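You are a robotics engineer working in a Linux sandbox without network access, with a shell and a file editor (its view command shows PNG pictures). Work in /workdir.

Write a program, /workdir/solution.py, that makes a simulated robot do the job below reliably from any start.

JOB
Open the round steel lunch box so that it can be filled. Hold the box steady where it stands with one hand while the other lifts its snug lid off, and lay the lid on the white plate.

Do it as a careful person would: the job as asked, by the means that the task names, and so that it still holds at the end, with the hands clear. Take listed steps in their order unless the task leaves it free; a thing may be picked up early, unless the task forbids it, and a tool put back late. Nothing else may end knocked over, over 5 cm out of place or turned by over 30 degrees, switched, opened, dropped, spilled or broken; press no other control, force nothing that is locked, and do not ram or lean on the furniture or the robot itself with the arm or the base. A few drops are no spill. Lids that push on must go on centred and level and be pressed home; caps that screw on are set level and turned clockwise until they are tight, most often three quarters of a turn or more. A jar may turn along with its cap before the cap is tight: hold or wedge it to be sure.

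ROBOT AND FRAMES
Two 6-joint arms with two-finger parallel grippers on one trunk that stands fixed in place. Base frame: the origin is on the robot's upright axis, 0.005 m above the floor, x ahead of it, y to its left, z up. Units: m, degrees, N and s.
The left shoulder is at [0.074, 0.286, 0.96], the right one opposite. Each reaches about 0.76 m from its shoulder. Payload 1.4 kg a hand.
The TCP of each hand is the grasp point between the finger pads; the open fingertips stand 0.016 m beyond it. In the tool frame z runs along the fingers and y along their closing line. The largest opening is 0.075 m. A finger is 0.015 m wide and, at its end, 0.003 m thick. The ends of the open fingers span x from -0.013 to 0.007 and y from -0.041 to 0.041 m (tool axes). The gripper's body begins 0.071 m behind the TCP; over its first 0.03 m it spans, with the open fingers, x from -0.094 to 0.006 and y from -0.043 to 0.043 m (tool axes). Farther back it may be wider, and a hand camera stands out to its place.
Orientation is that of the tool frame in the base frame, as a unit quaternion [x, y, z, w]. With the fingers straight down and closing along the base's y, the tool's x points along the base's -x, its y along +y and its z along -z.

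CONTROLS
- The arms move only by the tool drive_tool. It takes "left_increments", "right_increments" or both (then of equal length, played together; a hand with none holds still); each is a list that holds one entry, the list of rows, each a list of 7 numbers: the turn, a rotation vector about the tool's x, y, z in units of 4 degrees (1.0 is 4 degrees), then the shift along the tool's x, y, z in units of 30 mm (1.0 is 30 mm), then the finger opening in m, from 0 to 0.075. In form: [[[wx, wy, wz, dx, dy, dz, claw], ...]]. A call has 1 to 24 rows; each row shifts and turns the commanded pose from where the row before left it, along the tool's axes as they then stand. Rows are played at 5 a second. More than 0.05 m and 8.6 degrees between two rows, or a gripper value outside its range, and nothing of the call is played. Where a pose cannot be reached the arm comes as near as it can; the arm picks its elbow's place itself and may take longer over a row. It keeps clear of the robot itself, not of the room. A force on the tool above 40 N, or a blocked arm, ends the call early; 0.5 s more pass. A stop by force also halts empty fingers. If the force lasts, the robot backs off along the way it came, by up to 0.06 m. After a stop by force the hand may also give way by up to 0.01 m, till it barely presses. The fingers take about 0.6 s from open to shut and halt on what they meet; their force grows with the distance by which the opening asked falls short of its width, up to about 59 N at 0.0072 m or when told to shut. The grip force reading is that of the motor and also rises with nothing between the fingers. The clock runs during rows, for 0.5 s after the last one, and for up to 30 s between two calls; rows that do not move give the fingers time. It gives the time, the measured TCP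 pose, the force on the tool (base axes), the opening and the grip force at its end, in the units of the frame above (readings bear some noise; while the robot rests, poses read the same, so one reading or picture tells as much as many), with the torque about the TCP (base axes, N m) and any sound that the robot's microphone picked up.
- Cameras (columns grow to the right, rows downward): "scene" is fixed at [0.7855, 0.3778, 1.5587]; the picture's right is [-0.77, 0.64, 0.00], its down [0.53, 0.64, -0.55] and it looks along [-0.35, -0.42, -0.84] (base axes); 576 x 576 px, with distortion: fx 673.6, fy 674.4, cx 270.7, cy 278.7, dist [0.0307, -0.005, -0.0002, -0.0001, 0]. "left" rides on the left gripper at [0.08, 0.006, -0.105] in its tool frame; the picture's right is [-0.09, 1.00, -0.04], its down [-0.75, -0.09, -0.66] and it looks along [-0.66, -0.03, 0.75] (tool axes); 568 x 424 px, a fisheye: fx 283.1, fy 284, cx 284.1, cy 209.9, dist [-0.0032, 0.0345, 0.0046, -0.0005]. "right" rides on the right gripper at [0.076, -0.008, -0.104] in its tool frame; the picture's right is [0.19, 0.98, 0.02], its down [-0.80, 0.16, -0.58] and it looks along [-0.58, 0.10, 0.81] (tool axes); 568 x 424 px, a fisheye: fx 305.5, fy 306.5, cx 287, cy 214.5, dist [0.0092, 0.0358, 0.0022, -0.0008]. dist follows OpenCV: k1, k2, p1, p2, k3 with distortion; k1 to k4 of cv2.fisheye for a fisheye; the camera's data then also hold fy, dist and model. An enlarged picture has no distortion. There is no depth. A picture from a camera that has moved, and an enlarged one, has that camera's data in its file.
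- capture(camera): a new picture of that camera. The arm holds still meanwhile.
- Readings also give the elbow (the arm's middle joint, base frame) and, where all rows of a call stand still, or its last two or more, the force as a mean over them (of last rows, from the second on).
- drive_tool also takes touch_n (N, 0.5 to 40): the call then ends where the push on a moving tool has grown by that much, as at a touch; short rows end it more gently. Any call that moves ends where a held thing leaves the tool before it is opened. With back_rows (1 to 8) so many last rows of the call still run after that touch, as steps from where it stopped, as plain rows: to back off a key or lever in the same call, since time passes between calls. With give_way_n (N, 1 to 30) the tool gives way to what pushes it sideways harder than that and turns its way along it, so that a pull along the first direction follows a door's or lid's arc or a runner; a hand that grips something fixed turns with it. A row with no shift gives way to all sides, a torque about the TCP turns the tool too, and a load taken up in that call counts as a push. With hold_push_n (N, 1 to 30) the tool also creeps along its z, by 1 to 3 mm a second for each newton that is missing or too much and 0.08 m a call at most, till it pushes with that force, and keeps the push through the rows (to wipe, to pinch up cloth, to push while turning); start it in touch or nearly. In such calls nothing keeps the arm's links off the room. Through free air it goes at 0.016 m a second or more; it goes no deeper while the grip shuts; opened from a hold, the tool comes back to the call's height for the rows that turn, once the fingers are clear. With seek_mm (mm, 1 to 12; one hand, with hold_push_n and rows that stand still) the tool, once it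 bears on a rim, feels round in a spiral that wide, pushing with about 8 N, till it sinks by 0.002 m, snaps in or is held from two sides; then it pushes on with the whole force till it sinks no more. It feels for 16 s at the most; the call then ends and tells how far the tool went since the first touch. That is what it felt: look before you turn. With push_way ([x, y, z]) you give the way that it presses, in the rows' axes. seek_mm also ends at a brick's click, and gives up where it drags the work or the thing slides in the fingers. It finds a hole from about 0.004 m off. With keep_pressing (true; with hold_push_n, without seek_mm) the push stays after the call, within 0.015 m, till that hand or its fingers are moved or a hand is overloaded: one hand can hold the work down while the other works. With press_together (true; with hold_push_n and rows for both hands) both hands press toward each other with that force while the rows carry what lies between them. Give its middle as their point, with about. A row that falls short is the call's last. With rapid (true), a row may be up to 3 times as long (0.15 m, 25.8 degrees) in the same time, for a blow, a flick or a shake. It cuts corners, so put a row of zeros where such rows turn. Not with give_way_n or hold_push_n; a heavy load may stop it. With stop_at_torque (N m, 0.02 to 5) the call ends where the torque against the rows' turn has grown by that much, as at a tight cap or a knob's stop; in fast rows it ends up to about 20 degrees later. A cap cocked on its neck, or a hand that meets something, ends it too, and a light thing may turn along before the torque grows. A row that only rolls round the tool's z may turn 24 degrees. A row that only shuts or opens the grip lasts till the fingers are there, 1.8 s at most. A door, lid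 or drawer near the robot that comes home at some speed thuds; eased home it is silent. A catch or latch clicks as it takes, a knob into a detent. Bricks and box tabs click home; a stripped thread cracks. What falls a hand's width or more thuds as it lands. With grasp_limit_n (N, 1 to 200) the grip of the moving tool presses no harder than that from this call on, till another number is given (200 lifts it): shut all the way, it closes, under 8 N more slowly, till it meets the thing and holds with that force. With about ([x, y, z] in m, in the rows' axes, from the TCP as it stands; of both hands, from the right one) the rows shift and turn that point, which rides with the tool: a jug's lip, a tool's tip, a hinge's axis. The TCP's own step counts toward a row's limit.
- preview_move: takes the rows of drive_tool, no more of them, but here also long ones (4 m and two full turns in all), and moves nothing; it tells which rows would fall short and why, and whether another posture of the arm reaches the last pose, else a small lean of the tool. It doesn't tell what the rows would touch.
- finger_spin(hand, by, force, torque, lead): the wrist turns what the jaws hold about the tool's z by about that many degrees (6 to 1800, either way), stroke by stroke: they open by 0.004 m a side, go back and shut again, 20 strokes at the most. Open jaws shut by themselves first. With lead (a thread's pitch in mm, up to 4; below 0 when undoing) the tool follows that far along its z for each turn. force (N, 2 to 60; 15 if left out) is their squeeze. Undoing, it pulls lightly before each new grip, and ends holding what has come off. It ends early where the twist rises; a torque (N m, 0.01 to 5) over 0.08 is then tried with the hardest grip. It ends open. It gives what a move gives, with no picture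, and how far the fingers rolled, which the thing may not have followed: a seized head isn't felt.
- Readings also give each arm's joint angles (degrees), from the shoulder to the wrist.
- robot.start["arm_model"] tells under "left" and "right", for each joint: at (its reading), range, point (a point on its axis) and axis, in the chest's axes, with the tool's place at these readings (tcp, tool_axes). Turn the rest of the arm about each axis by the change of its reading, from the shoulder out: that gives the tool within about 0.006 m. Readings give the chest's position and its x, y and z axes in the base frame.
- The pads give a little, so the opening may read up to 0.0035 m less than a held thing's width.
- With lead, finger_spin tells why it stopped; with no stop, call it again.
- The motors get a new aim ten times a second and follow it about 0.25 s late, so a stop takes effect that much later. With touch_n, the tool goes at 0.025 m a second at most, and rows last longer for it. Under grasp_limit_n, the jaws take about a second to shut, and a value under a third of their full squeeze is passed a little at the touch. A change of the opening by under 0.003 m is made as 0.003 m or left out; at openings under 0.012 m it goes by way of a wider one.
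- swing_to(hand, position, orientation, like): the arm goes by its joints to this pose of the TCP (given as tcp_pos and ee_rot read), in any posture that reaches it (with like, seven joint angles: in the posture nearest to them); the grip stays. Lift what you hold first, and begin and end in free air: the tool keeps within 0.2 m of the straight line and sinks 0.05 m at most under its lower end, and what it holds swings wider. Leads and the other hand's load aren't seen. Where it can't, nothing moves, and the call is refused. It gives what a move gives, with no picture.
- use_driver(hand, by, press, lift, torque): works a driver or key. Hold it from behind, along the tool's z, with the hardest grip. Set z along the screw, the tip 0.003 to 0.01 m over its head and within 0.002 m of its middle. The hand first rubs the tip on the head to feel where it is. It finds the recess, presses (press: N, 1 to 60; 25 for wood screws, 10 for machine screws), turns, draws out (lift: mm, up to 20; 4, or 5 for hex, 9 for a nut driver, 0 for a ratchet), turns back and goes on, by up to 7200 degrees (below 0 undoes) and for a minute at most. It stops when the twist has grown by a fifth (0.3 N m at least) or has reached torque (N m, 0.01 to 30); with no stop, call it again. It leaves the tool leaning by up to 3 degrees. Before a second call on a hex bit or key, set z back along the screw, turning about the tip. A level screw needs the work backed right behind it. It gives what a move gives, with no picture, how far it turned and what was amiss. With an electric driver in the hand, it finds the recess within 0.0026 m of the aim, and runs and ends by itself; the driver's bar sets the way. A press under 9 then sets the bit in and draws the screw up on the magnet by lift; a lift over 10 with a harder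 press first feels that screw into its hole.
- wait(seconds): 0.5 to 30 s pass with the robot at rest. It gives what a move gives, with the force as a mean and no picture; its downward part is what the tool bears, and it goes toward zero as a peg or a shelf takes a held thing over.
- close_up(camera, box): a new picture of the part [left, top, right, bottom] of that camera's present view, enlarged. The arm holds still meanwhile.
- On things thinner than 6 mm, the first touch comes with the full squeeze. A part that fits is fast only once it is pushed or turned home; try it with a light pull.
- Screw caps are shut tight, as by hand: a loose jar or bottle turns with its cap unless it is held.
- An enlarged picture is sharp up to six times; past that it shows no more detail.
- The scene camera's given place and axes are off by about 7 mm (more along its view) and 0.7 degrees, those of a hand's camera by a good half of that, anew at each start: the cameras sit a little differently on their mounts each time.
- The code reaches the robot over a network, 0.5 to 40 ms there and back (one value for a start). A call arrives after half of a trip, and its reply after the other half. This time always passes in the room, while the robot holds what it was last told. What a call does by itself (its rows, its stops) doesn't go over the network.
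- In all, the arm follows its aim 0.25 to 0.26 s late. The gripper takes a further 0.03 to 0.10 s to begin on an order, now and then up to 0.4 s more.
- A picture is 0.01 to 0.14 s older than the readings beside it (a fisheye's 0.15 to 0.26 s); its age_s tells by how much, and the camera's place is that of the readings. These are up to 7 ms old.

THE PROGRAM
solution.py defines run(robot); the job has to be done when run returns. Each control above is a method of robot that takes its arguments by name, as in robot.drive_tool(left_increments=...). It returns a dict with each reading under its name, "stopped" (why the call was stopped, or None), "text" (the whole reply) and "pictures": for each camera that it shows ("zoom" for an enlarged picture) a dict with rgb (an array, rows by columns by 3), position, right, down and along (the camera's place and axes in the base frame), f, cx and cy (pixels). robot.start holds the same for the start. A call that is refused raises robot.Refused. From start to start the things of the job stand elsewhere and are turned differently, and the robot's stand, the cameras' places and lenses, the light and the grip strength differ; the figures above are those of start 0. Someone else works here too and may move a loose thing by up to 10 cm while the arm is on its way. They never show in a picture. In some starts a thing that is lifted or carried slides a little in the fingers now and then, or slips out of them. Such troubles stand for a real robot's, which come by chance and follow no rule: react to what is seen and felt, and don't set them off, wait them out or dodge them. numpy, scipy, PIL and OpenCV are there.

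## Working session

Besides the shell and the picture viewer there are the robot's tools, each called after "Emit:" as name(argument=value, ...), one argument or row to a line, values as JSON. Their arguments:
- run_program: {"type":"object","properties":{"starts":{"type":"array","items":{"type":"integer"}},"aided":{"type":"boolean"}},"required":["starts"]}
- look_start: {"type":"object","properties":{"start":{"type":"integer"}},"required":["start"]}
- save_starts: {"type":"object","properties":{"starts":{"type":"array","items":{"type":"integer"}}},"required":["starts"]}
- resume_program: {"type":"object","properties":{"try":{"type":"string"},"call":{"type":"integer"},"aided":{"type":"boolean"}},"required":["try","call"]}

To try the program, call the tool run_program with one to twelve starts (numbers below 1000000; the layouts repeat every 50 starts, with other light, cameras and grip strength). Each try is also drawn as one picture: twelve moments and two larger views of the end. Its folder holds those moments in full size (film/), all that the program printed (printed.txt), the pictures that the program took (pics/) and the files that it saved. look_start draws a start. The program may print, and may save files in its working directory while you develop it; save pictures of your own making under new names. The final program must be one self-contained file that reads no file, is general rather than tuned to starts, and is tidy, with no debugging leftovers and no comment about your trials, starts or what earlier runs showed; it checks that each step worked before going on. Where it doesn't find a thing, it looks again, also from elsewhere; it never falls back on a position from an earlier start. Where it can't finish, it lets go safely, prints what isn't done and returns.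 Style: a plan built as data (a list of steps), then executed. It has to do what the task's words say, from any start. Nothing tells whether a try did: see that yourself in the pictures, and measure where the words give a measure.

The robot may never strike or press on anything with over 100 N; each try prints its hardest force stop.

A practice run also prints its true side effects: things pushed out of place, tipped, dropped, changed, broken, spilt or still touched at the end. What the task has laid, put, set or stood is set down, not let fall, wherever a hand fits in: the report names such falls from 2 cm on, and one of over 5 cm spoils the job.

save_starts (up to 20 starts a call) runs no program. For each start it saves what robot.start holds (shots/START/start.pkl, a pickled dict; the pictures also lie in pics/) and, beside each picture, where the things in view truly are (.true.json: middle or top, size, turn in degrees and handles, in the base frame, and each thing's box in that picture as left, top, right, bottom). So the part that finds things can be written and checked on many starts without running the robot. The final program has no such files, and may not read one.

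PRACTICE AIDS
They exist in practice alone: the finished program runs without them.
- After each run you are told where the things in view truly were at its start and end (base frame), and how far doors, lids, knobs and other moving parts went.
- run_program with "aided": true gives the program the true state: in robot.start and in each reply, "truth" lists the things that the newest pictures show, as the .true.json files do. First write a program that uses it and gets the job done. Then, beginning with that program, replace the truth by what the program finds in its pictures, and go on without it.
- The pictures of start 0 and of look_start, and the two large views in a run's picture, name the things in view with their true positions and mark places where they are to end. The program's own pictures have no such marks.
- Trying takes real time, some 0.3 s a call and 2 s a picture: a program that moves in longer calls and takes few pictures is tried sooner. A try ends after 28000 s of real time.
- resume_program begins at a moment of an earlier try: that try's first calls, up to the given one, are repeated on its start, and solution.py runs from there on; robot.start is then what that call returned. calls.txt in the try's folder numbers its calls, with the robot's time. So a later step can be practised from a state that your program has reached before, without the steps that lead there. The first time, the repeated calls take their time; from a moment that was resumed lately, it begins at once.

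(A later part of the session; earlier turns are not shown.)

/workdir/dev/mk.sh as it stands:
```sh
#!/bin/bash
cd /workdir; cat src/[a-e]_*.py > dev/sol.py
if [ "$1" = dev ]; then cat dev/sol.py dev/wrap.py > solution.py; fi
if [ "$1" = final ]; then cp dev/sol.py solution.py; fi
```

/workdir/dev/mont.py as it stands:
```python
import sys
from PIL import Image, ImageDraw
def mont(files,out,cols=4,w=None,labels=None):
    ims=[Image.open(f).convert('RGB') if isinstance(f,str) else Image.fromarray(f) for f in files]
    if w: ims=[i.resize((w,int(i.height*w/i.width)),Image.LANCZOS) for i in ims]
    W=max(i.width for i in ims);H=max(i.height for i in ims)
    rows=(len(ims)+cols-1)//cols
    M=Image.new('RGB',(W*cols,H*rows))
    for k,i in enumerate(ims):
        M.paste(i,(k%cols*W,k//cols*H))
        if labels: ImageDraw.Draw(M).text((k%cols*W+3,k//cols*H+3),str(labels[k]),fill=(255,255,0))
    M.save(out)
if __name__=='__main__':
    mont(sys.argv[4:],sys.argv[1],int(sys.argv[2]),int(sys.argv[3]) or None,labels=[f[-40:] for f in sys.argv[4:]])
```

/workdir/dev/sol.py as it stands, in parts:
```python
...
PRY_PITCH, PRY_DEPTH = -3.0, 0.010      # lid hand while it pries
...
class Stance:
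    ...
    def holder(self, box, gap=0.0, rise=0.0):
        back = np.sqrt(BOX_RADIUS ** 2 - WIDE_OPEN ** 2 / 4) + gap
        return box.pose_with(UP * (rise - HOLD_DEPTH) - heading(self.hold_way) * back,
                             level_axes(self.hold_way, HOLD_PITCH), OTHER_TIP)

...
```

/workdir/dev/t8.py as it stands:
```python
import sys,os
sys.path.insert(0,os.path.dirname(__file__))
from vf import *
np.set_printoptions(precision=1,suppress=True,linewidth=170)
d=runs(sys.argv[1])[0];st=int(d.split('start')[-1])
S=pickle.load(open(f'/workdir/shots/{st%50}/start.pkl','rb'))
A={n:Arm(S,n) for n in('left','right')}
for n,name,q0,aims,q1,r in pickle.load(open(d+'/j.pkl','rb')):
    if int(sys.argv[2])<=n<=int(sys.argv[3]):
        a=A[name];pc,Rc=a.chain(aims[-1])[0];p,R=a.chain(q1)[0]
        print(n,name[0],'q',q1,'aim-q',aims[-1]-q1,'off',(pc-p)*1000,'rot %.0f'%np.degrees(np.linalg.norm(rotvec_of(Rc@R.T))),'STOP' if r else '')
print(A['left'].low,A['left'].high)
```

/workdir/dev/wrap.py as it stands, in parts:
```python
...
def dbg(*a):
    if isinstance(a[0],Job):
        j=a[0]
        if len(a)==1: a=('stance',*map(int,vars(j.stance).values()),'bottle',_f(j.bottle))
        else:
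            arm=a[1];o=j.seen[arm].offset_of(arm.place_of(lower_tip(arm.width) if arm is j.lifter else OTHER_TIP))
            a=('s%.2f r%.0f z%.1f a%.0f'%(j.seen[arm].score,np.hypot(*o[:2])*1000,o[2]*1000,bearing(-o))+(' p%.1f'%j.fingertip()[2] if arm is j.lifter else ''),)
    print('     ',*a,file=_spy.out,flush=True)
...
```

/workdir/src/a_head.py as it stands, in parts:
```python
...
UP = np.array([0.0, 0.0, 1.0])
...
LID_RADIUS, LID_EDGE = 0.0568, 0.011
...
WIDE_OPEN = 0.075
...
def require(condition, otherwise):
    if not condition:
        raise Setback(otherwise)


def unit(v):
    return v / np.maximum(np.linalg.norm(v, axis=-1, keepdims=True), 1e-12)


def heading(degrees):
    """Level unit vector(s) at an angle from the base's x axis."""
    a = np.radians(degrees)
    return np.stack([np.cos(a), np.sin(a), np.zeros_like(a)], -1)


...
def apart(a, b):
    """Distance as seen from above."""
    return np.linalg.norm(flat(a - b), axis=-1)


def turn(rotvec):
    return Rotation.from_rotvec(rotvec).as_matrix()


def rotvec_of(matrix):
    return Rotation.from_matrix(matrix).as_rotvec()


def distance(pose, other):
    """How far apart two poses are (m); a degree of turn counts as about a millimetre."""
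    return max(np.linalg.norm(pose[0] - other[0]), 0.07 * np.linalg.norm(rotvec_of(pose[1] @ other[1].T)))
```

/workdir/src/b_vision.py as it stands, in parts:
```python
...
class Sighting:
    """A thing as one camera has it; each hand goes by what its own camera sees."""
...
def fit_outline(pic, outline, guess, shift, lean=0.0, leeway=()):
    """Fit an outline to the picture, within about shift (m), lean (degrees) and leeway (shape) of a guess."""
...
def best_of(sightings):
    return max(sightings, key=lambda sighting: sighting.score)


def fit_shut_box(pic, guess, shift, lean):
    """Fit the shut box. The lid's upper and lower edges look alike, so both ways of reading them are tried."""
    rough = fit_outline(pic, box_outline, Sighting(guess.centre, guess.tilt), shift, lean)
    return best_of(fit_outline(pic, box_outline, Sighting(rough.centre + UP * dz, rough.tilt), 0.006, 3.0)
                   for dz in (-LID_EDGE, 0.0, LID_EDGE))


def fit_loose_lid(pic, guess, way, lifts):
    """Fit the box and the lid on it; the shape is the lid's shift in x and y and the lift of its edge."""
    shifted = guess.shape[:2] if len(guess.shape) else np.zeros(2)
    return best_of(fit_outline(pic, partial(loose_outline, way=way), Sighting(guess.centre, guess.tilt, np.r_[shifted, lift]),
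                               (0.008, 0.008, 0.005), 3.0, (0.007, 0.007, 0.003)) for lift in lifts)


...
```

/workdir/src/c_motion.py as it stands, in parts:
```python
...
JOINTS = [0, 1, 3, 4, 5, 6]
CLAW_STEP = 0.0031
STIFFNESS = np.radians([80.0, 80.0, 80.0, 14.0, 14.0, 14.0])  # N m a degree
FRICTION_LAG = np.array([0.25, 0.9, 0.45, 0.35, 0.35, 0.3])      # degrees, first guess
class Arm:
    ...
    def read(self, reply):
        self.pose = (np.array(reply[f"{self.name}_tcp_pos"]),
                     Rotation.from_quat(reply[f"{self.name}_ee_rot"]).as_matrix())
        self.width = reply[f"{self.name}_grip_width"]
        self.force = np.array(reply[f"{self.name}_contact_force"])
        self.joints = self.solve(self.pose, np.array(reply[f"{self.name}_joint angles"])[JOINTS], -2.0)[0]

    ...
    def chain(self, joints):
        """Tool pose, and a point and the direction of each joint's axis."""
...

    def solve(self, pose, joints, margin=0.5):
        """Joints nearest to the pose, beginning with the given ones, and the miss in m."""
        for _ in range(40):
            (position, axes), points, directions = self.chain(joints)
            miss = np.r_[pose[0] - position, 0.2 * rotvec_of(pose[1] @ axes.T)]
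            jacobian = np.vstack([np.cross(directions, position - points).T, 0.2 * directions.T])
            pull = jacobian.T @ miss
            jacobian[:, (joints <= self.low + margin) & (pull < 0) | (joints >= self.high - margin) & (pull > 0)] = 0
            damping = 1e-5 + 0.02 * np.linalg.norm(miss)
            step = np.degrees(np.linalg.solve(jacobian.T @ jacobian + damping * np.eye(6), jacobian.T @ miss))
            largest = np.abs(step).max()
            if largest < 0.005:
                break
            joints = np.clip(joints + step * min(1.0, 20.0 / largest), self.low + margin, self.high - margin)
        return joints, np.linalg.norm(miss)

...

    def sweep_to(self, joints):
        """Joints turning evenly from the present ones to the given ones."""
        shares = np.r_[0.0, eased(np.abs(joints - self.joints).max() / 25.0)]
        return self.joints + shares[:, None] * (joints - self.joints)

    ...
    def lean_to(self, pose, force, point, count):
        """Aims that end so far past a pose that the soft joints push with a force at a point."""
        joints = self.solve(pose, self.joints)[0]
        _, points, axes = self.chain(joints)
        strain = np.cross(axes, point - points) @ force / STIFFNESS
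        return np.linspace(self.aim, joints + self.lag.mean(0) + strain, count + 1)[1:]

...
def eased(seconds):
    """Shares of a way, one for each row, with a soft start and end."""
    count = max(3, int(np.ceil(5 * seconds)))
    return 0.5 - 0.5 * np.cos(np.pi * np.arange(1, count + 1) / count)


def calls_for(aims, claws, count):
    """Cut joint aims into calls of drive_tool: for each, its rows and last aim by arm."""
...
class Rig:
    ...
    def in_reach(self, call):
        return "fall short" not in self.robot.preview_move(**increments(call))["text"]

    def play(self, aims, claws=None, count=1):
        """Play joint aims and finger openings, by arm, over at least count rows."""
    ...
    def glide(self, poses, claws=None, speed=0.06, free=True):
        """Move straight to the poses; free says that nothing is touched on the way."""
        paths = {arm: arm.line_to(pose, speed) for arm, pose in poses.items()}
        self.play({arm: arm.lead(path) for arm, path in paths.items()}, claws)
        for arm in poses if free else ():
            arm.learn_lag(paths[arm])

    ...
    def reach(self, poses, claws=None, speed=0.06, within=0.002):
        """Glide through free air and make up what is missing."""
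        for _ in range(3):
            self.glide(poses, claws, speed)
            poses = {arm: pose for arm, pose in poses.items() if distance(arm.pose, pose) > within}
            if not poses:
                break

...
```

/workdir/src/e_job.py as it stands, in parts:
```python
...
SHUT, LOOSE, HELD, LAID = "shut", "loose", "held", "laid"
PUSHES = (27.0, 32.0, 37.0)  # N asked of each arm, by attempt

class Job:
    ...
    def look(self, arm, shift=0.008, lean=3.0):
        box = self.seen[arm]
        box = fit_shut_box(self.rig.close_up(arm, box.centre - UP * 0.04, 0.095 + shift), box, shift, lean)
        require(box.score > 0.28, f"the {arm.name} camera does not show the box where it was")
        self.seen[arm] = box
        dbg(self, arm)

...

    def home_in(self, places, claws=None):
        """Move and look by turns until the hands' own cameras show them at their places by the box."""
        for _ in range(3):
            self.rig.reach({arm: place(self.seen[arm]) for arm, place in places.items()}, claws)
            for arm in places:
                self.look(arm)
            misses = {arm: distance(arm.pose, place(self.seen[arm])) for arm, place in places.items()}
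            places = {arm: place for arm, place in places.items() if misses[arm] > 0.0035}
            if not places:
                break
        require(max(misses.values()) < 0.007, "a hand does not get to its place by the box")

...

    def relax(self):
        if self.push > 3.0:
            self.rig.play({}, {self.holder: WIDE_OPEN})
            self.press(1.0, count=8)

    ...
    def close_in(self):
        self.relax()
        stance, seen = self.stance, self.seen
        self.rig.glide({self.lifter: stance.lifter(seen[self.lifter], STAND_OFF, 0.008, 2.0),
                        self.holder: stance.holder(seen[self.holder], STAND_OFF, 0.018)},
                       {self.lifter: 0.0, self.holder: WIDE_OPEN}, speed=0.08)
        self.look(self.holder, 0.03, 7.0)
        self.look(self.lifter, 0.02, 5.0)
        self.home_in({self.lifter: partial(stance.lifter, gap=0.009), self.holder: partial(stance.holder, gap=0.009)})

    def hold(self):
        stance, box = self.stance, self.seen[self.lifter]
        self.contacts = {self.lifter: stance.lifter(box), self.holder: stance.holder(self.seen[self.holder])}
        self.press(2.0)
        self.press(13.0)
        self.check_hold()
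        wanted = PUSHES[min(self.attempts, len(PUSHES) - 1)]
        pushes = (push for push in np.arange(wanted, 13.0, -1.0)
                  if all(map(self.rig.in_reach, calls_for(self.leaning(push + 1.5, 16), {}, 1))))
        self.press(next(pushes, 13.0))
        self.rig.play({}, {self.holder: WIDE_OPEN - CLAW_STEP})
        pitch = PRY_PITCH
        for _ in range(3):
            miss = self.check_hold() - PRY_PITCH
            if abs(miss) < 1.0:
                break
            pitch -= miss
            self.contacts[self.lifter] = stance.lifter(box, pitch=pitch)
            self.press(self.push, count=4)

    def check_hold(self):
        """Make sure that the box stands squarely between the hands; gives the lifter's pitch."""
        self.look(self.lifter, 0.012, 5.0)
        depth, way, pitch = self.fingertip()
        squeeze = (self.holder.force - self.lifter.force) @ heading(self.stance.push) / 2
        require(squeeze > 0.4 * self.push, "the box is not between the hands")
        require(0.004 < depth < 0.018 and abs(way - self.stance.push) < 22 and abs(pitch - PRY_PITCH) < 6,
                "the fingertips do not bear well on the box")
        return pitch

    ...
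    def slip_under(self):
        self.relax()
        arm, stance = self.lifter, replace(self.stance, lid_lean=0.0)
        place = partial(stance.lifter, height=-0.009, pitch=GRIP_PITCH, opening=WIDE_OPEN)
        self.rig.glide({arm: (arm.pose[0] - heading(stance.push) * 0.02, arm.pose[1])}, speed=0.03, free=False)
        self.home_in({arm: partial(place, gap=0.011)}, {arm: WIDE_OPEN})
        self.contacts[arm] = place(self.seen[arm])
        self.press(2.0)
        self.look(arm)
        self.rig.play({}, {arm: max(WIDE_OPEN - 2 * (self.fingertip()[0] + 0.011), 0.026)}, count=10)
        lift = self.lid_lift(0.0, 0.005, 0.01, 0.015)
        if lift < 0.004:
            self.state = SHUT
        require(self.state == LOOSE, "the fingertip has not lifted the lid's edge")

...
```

```bash
cd /workdir && python3 dev/t8.py 28s11 10 56 | sed -E 's/ +/ /g; s/rot.*//' | sort -s -k2,2 | grep -v "^\[" | grep -vE "^(29|31) "
```

```text
10 l q [ 12.9 78.4 67.7 -53.8 62.8 87.7] aim-q [ 0.2 0.1 0.7 -0.8 0.4 0.1] off [-1.9 -0.8 -2.8] 
14 l q [ 14.6 82.6 58.4 -51.2 64.7 92.2] aim-q [-0. 0.6 -0.2 0.4 0.1 0.2] off [-0.6 0.4 -7.4] 
16 l q [ 14.4 82.6 58.3 -50.9 64.5 92.1] aim-q [-0.2 0.2 0.6 -0.1 -0.4 -0.1] off [-2. 2.3 -6.4] 
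20 l q [ 15. 83.4 55.7 -50. 64.7 92.2] aim-q [ 0.7 0.3 0.2 0.1 -0.4 -0. ] off [-5.9 -8.6 -5.4] 
22 l q [ 15.6 83.4 55.9 -50.1 65.6 92.5] aim-q [ 4.8 -0.1 -0.5 0.2 -4.9 -0.3] off [-38.3 -59.9 3.2] 
35 l q [ 14. 82.2 59.5 -51.5 64.2 92.5] aim-q [ 0.1 0.9 -0.6 0.1 0. 0.2] off [-0.6 -0.9 -6.5] 
43 l q [ 14.2 82.6 59.4 -52.3 64.2 92.4] aim-q [ 0.3 0.6 0.7 -0.9 0.3 0.2] off [-3.7 -1.7 -8.5] 
45 l q [ 14.4 82.4 59.6 -52.6 64.5 92.5] aim-q [ 0.2 -0.9 0.5 -0.8 0.1 0.3] off [-0.2 -1.7 9.4] 
10 r q [ 3.6 66.6 54.1 6.5 34.3 -32. ] aim-q [ 0.2 1.2 -1.4 0.4 0.4 0.1] off [ 2. 1.6 -5. ] 
14 r q [ 6.7 71.4 47.3 5.8 37.1 -29.4] aim-q [ 0.3 0.9 -0.7 0.6 0.6 0.1] off [-1. 2.4 -7.9] 
20 r q [ 7.6 71.7 46.5 4.5 37.4 -27.8] aim-q [ 0.9 0.8 -0.4 -0.1 -1.1 0.2] off [-5.7 11.7 -4.2] 
22 r q [ 8.3 71.7 47.2 2.7 37.1 -27.4] aim-q [ 5.7 0.8 -1. 2. -7.4 0.4] off [-44.4 71.3 1.7] 
35 r q [ 6.7 71. 48.5 5. 37. -29.4] aim-q [0.1 0.1 0.4 0.2 0.4 0.1] off [-1.5 -0.1 -4.3] 
37 r q [ 6.3 70.7 49.7 4.4 36.9 -29.3] aim-q [-0.1 -1.5 0.1 0.2 -0.1 -0.4] off [ 2.3 -0.8 14.7] 
39 r q [ 6.6 69.9 49.8 4.4 36.9 -29.6] aim-q [ 0.2 -0.9 -0.7 0.7 0.4 -0.2] off [ 2.9 1.3 12.1] 
43 r q [ 6.7 70.3 50.9 3.6 37. -28.9] aim-q [ 0.4 0.1 -0.5 0.4 0.6 -0.1] off [0.5 2.9 0. ] 
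45 r q [ 6.8 69.9 51.1 3.8 37.3 -29.2] aim-q [ 0.3 -1. -1.4 0.7 0.3 -0.2] off [ 4.9 3.7 17.9] 
47 r q [ 6.9 69.9 50.9 4. 37.1 -29.1] aim-q [ 0.2 0.1 -1.4 0.6 -0.4 0.1] off [1.8 3.7 7.3] 
51 r q [ 6.8 70.1 49.7 4. 36.8 -28.8] aim-q [ 0.2 0.7 -0.2 -0.5 -0.3 0.5] off [-0.9 2.8 -4.2] 
53 r q [ 6.9 70. 51.5 2.7 37.4 -28.5] aim-q [ 0.2 0.3 -1.1 0.6 -0.1 0.3] off [1.2 2.5 3.3] 
55 r q [ 6.8 70.1 51.1 3.3 37.1 -28.3] aim-q [ 0.1 0.5 -1.5 0.8 -0.5 0. ] off [1.1 1.9 2.7] 
```

```bash
cd /workdir && python3 dev/vf.py 3 500 28:3 27s5:4 27s61:4
```

```text
(no output)
```

View /workdir/dev/m1.png

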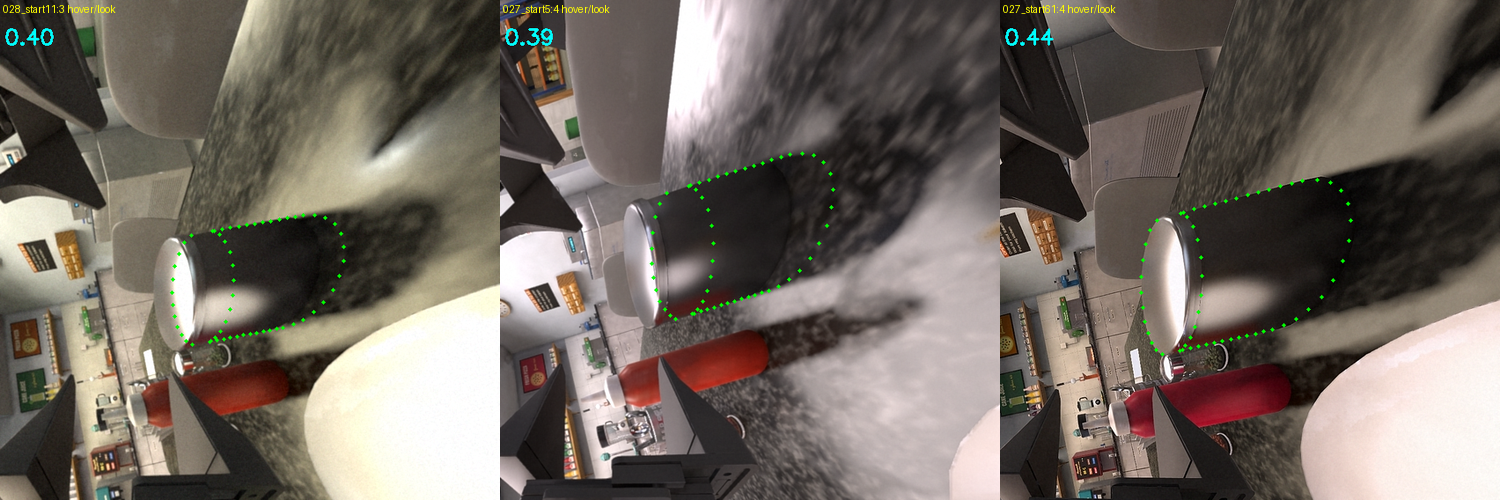

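```bash
cd /workdir && python3 - <<'E'
p='src/b_vision.py'
s=open(p).read()
a=s.index("def fit_shut_box");b=s.index("def fit_loose_lid")
s=s[:a]+'''def fit_shut_box(pic, guess, shift, lean):
    """Fit the shut box. Its level edges look alike, so after a first fit other heights are tried too."""
    rough = fit_outline(pic, box_outline, Sighting(guess.centre, guess.tilt), shift, lean)
    more = np.ceil(shift / LID_EDGE)
    return best_of(fit_outline(pic, box_outline, Sighting(rough.centre + turn(rough.tilt) @ UP * dz, rough.tilt), 0.006, 3.0)
                   for dz in np.arange(-more, more + 1) * LID_EDGE)


'''+s[b:]
open(p,'w').write(s)

p='src/c_motion.py'
s=open(p).read()
a=s.index("    def solve(");b=s.index("    def sweep_to")
s=s[:a]+'''    def solve(self, pose, joints, margin=0.5, fine=False):
        """Joints nearest to the pose, beginning with the given ones, and the miss in m.

        A fine move leaves the stickiest joints alone, and cares for the place more than for the turn.
        """
        weight = 0.04 if fine else 0.2
        for _ in range(40):
            (position, axes), points, directions = self.chain(joints)
            miss = np.r_[pose[0] - position, weight * rotvec_of(pose[1] @ axes.T)]
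            jacobian = np.vstack([np.cross(directions, position - points).T, weight * directions.T])
            pull = jacobian.T @ miss
            jacobian[:, (joints <= self.low + margin) & (pull < 0) | (joints >= self.high - margin) & (pull > 0)] = 0
            jacobian[:, STICKY] *= not fine
            damping = 1e-5 + 0.02 * np.linalg.norm(miss)
            step = np.degrees(np.linalg.solve(jacobian.T @ jacobian + damping * np.eye(6), jacobian.T @ miss))
            largest = np.abs(step).max()
            if largest < 0.005:
                break
            joints = np.clip(joints + step * min(1.0, 20.0 / largest), self.low + margin, self.high - margin)
        return joints, np.linalg.norm(miss)

    def swung(self, pose, length):
        """The pose after the first joint alone has carried the hand so far toward the other arm."""
        step = turn(self.axes[0] * length / apart(pose[0], self.points[0]))
        return self.points[0] + step @ (pose[0] - self.points[0]), step @ pose[1]

    def line_to(self, pose, speed):
        """Joints along a straight way from the present pose, a row's length apart."""
        shift, rotvec = pose[0] - self.pose[0], rotvec_of(pose[1] @ self.pose[1].T)
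        length = max(np.linalg.norm(shift), 0.15 * np.linalg.norm(rotvec))
        trimmed = self.solve(pose, self.joints, fine=True)[0]
        if length < 0.015 and distance(self.chain(trimmed)[0], pose) < 0.003:
            return self.sweep_to(trimmed)
        path = [self.joints]
        for s in eased(length / speed):
            path.append(self.solve((self.pose[0] + s * shift, turn(s * rotvec) @ self.pose[1]), path[-1])[0])
        return np.array(path)

'''+s[b:]
s=s.replace("CLAW_STEP = 0.0031\n","STICKY = [1, 2]\nCLAW_STEP = 0.0031\n")
s=s.replace("if distance(arm.pose, pose) > within}","if np.linalg.norm(arm.pose[0] - pose[0]) > within}")
open(p,'w').write(s)

p='src/e_job.py'
s=open(p).read()
s=s.replace('''        self.home_in({self.lifter: partial(stance.lifter, gap=0.009), self.holder: partial(stance.holder, gap=0.009)})
''','''        self.rig.glide({self.holder: stance.holder(seen[self.holder], 0.014)})
        self.look(self.holder)
        self.home_in(self.holder, partial(stance.holder, gap=0.001), WIDE_OPEN)
''')
a=s.index("    def home_in");b=s.index("    def relax")
s=s[:a]+'''    def home_in(self, arm, place, claw):
        """Move and look by turns until a hand's own camera shows it at its place by the box."""
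        for _ in range(3):
            self.rig.reach({arm: place(self.seen[arm])}, {arm: claw}, speed=0.04)
            self.look(arm)
            miss = distance(arm.pose, place(self.seen[arm]))
            if miss < 0.003:
                break
        require(miss < 0.006, f"the {arm.name} hand does not get to its place by the box")

    def touch(self, place, claw):
        """Bring the lifter's lower fingertip against the wall, and the box lightly against the holder."""
        arm = self.lifter
        self.home_in(arm, lambda box: arm.swung(place(box), -0.011), claw)
        gap = (place(self.seen[arm])[0] - arm.pose[0]) @ unit(arm.swung(arm.pose, 0.01)[0] - arm.pose[0])
        self.contacts = {arm: arm.swung(arm.pose, gap), self.holder: self.holder.pose}
        self.press(2.0)

    def leaning(self, push, count):
        return {arm: arm.lean_to(pose, sign * push * heading(self.stance.push), self.seen[arm].centre - UP * PRY_DEPTH, count)
                for (arm, pose), sign in zip(self.contacts.items(), (1, -1))}

    def allowed(self, push):
        """Whether the arms' aims for this push keep clear of each other."""
        aims = self.leaning(push, 1)
        call = {arm: calls_for({arm: aim}, {}, 1)[0][arm][0] for arm, aim in aims.items()}
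        waits = {arm: np.tile([0.0] * 6 + [arm.claw], (len(call[other]), 1)) for arm, other in (self.arms, self.arms[::-1])}
        return self.rig.in_reach({self.holder: (np.vstack([call[self.holder], waits[self.holder]]), None),
                                  self.lifter: (np.vstack([waits[self.lifter], call[self.lifter]]), None)})

    def press(self, push, claws=None, count=6):
        """Press the box between the hands, as hard as asked or as the robot allows."""
        while push > FIRST_PUSH and not self.allowed(push + 0.5):
            push -= 1.0
        self.push = max(push, self.push)
        self.rig.play(self.leaning(push, count), claws)
        self.push = push

'''+s[b:]
a=s.index("    def hold(self)");b=s.index("    def check_hold")
s=s[:a]+'''    def hold(self):
        self.touch(self.stance.lifter, 0.0)
        self.press(FIRST_PUSH)
        self.check_hold()
        self.press(PUSHES[min(self.attempts, len(PUSHES) - 1)])
        self.rig.play({}, {self.holder: WIDE_OPEN - CLAW_STEP})
        for _ in range(3):
            miss = self.check_hold() - PRY_PITCH
            if abs(miss) < 1.0:
                break
            position, axes = self.contacts[self.lifter]
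            self.contacts[self.lifter] = position, turn(heading(self.stance.push - 90.0) * np.radians(miss)) @ axes
            self.press(self.push, count=4)

'''+s[b:]
s=s.replace('''        self.home_in({arm: partial(place, gap=0.011)}, {arm: WIDE_OPEN})
        self.contacts[arm] = place(self.seen[arm])
        self.press(2.0)
''','''        self.touch(place, WIDE_OPEN)
''')
s=s.replace("self.rig.glide({arm: (arm.pose[0] - heading(stance.push) * 0.02, arm.pose[1])}, speed=0.03, free=False)","self.rig.glide({arm: (arm.pose[0] - heading(stance.push) * 0.018, arm.pose[1])}, speed=0.03, free=False)")
s=s.replace("PUSHES = (27.0, 32.0, 37.0)  # N asked of each arm, by attempt","FIRST_PUSH = 13.0            # N asked of each arm until the hold is seen to be good\nPUSHES = (27.0, 32.0, 37.0)  # and then, by attempt")
s=s.replace('''        require(squeeze > 0.4''','''        dbg('N %.0f/%.0f' % (squeeze, self.push))
        require(squeeze > 0.4''')
open(p,'w').write(s)
p='src/a_head.py'
s=open(p).read()
s=s.replace("0.07 * np.linalg.norm(rotvec_of","0.057 * np.linalg.norm(rotvec_of")
open(p,'w').write(s)
E
bash dev/mk.sh dev
cat > dev/sm.py <<'E'
# one-paragraph summary for each run
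import sys,os,re,glob
def runs(r):
    n,_,st=r.partition('s')
    return sorted(glob.glob(f'/workdir/runs/{int(n):03d}_start{st or "*"}'),key=lambda d:int(d.split('start')[-1]))
for a in sys.argv[1:]:
  for d in runs(a):
    out=[];tag='';low=1
    for l in open(d+'/trace.txt'):
        w=l.split()
        if l[0].isdigit():
            tag=w[1]
            if tag=='grip' and 'w11' not in l and float(re.search(r' w([\d.]+)',l).group(1))<20: out.append('GRIP'+re.search(r' w([\d.]+)',l).group(1))
            continue
        if re.match(r's0\.',w[0]):
            if 'lid_lift' not in tag: low=min(low,float(w[0][1:]))
            if 'check_hold' in tag: out.append('H '+' '.join(w[2:]))
            if tag=='slip_under/look': out.append('| S '+' '.join(w[1:3]))
            if 'lid_lift' in tag: out.append(w[2])
        elif w[0]=='stance': out.append('/'.join(w[1:5]))
        elif w[0]=='N': out.append('N'+w[1])
        elif w[:2]==['fit','loose']: out.append('lift '+w[-3]+' '+w[-1])
        elif w[:2]==['fit','plate']: out.append('P'+w[-1])
        elif w[:2]==['fit','lid']: out.append('L'+w[-1]+'('+w[4]+')')
    print(d.split('start')[-1]+':',' '.join(out),'min',low)
E
```

```text
(no output)
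```

Emit:
run_program(
  starts=[11,5,1,8],
  aided=true,
)

```text
start 11: the program ran to its end; ended at 79 s after 128 calls; force stops 0; side effects: tiffin is still touched; picture: runs/031_start11/film.png
truly, at the start (base frame, m): steel lunch box middle [0.717, -0.053, 0.799], turned 0.0 degrees; snack plate middle [0.614, 0.139, 0.759], turned -4.0 degrees
truly, at the end (base frame, m): steel lunch box middle [0.704, -0.044, 0.799], turned -6.0 degrees; snack plate middle [0.614, 0.139, 0.759], turned -4.0 degrees; lunch box lid middle [0.704, -0.044, 0.858], turned -6.0 degrees; ketchup bottle middle [0.758, 0.058, 0.829], turned -2.0 degrees; nozzle cap middle [0.758, 0.058, 0.936], turned -2.0 degrees; jar cap middle [0.824, 0.001, 0.823], turned -122.0 degrees; oregano jar middle [0.824, 0.001, 0.78], turned -122.0 degrees; jar cap middle [0.86, 0.139, 0.823], turned 61.0 degrees; chilli flakes jar middle [0.86, 0.139, 0.78], turned 61.0 degrees; fork middle [0.92, 0.057, 0.833], turned 149.0 degrees; spoon middle [0.944, 0.015, 0.833], turned -90.0 degrees; cutlery holder middle [0.944, 0.042, 0.807], turned 10.0 degrees; spoon middle [0.968, 0.056, 0.833], turned 30.0 degrees; fan of folded napkins middle [1.026, 0.094, 0.81], turned 91.0 degrees; napkin holder middle [1.034, 0.071, 0.79], turned 91.0 degrees; fan of folded napkins middle [1.042, 0.048, 0.815], turned 91.0 degrees
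Could not hold the box: a move is out of reach
Could not hold the box: the fingertips do not bear well on the box
Could not hold the box: the fingertips do not bear well on the box

start 5: the program ran to its end; ended at 90 s after 108 calls; force stops 0; side effects: none; picture: runs/031_start5/film.png
truly, at the start (base frame, m): steel lunch box middle [0.705, -0.054, 0.805], turned 76.0 degrees; snack plate middle [0.565, 0.212, 0.764], turned 2.0 degrees
truly, at the end (base frame, m): steel lunch box middle [0.709, -0.049, 0.805], turned 81.0 degrees; snack plate middle [0.565, 0.212, 0.764], turned 2.0 degrees; lunch box lid middle [0.557, 0.206, 0.766], turned 93.0 degrees

start 1: the program ran to its end; ended at 89 s after 98 calls; force stops 0; side effects: none; picture: runs/031_start1/film.png
truly, at the start (base frame, m): steel lunch box middle [0.646, -0.147, 0.794], turned 0.0 degrees; snack plate middle [0.557, 0.131, 0.753], turned -5.0 degrees; lunch box lid middle [0.646, -0.147, 0.852], turned 0.0 degrees
truly, at the end (base frame, m): steel lunch box middle [0.645, -0.144, 0.794], turned 0.0 degrees; snack plate middle [0.557, 0.131, 0.753], turned -5.0 degrees; lunch box lid middle [0.557, 0.131, 0.755], turned 19.0 degrees

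start 8: the program ran to its end; ended at 85 s after 95 calls; force stops 0; side effects: none; picture: runs/031_start8/film.png
truly, at the start (base frame, m): steel lunch box middle [0.53, -0.096, 0.79], turned -163.0 degrees; snack plate middle [0.51, 0.142, 0.749], turned -4.0 degrees; lunch box lid middle [0.53, -0.096, 0.848], turned -163.0 degrees; nozzle cap middle [0.696, -0.027, 0.927], turned -55.0 degrees
truly, at the end (base frame, m): steel lunch box middle [0.529, -0.097, 0.79], turned -167.0 degrees; snack plate middle [0.51, 0.142, 0.749], turned -4.0 degrees; lunch box lid middle [0.511, 0.143, 0.751], turned -128.0 degrees; nozzle cap middle [0.696, -0.027, 0.927], turned -55.0 degrees
```

```bash
cd /workdir && python3 dev/sm.py 31
```

```text
1: -85/-55/0/75 H z-14.4 a-83 p-3.8 N10/13 H z-13.7 a-81 p-2.3 N23/27 lift -4,1,5 0.37 z-13.8 | S r56 z-8.0 lift -2,1,9 0.35 z9.9 L0.48(-6,6,-2) P0.51 L0.57(1,1,-3) P0.50 min 0.37
5: -85/-45/0/65 H z-10.2 a-83 p-2.7 N11/13 H z-9.7 a-81 p-2.3 N18/20 lift 0,-3,4 0.43 z-13.8 | S r55 z-9.1 lift -1,2,10 0.34 z10.8 GRIP12.1 L0.45(-10,6,1) P0.60 L0.56(1,1,-1) P0.43 min 0.4
8: -100/-80/0/80 H z-9.1 a-103 p-3.8 N11/13 H z-8.4 a-108 p-4.4 N22/27 H z-8.5 a-108 p-3.0 N22/27 lift 1,-2,4 0.55 z-10.0 | S r56 z-7.2 lift -5,-2,9 0.44 z9.2 L0.42(3,-5,-3) P0.53 L0.55(-3,3,-2) P0.47 min 0.42
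11: -80/-40/0/65 H z-13.5 a-85 p-3.0 N11/13 H z-9.9 a-89 p0.5 N11/13 H z-9.0 a-94 p1.0 N14/19 H z8.8 a-92 p-3.4 N17/19 H z-12.3 a-95 p-2.7 N9/13 H z-6.3 a-107 p-2.6 N14/18 min 0.4
```

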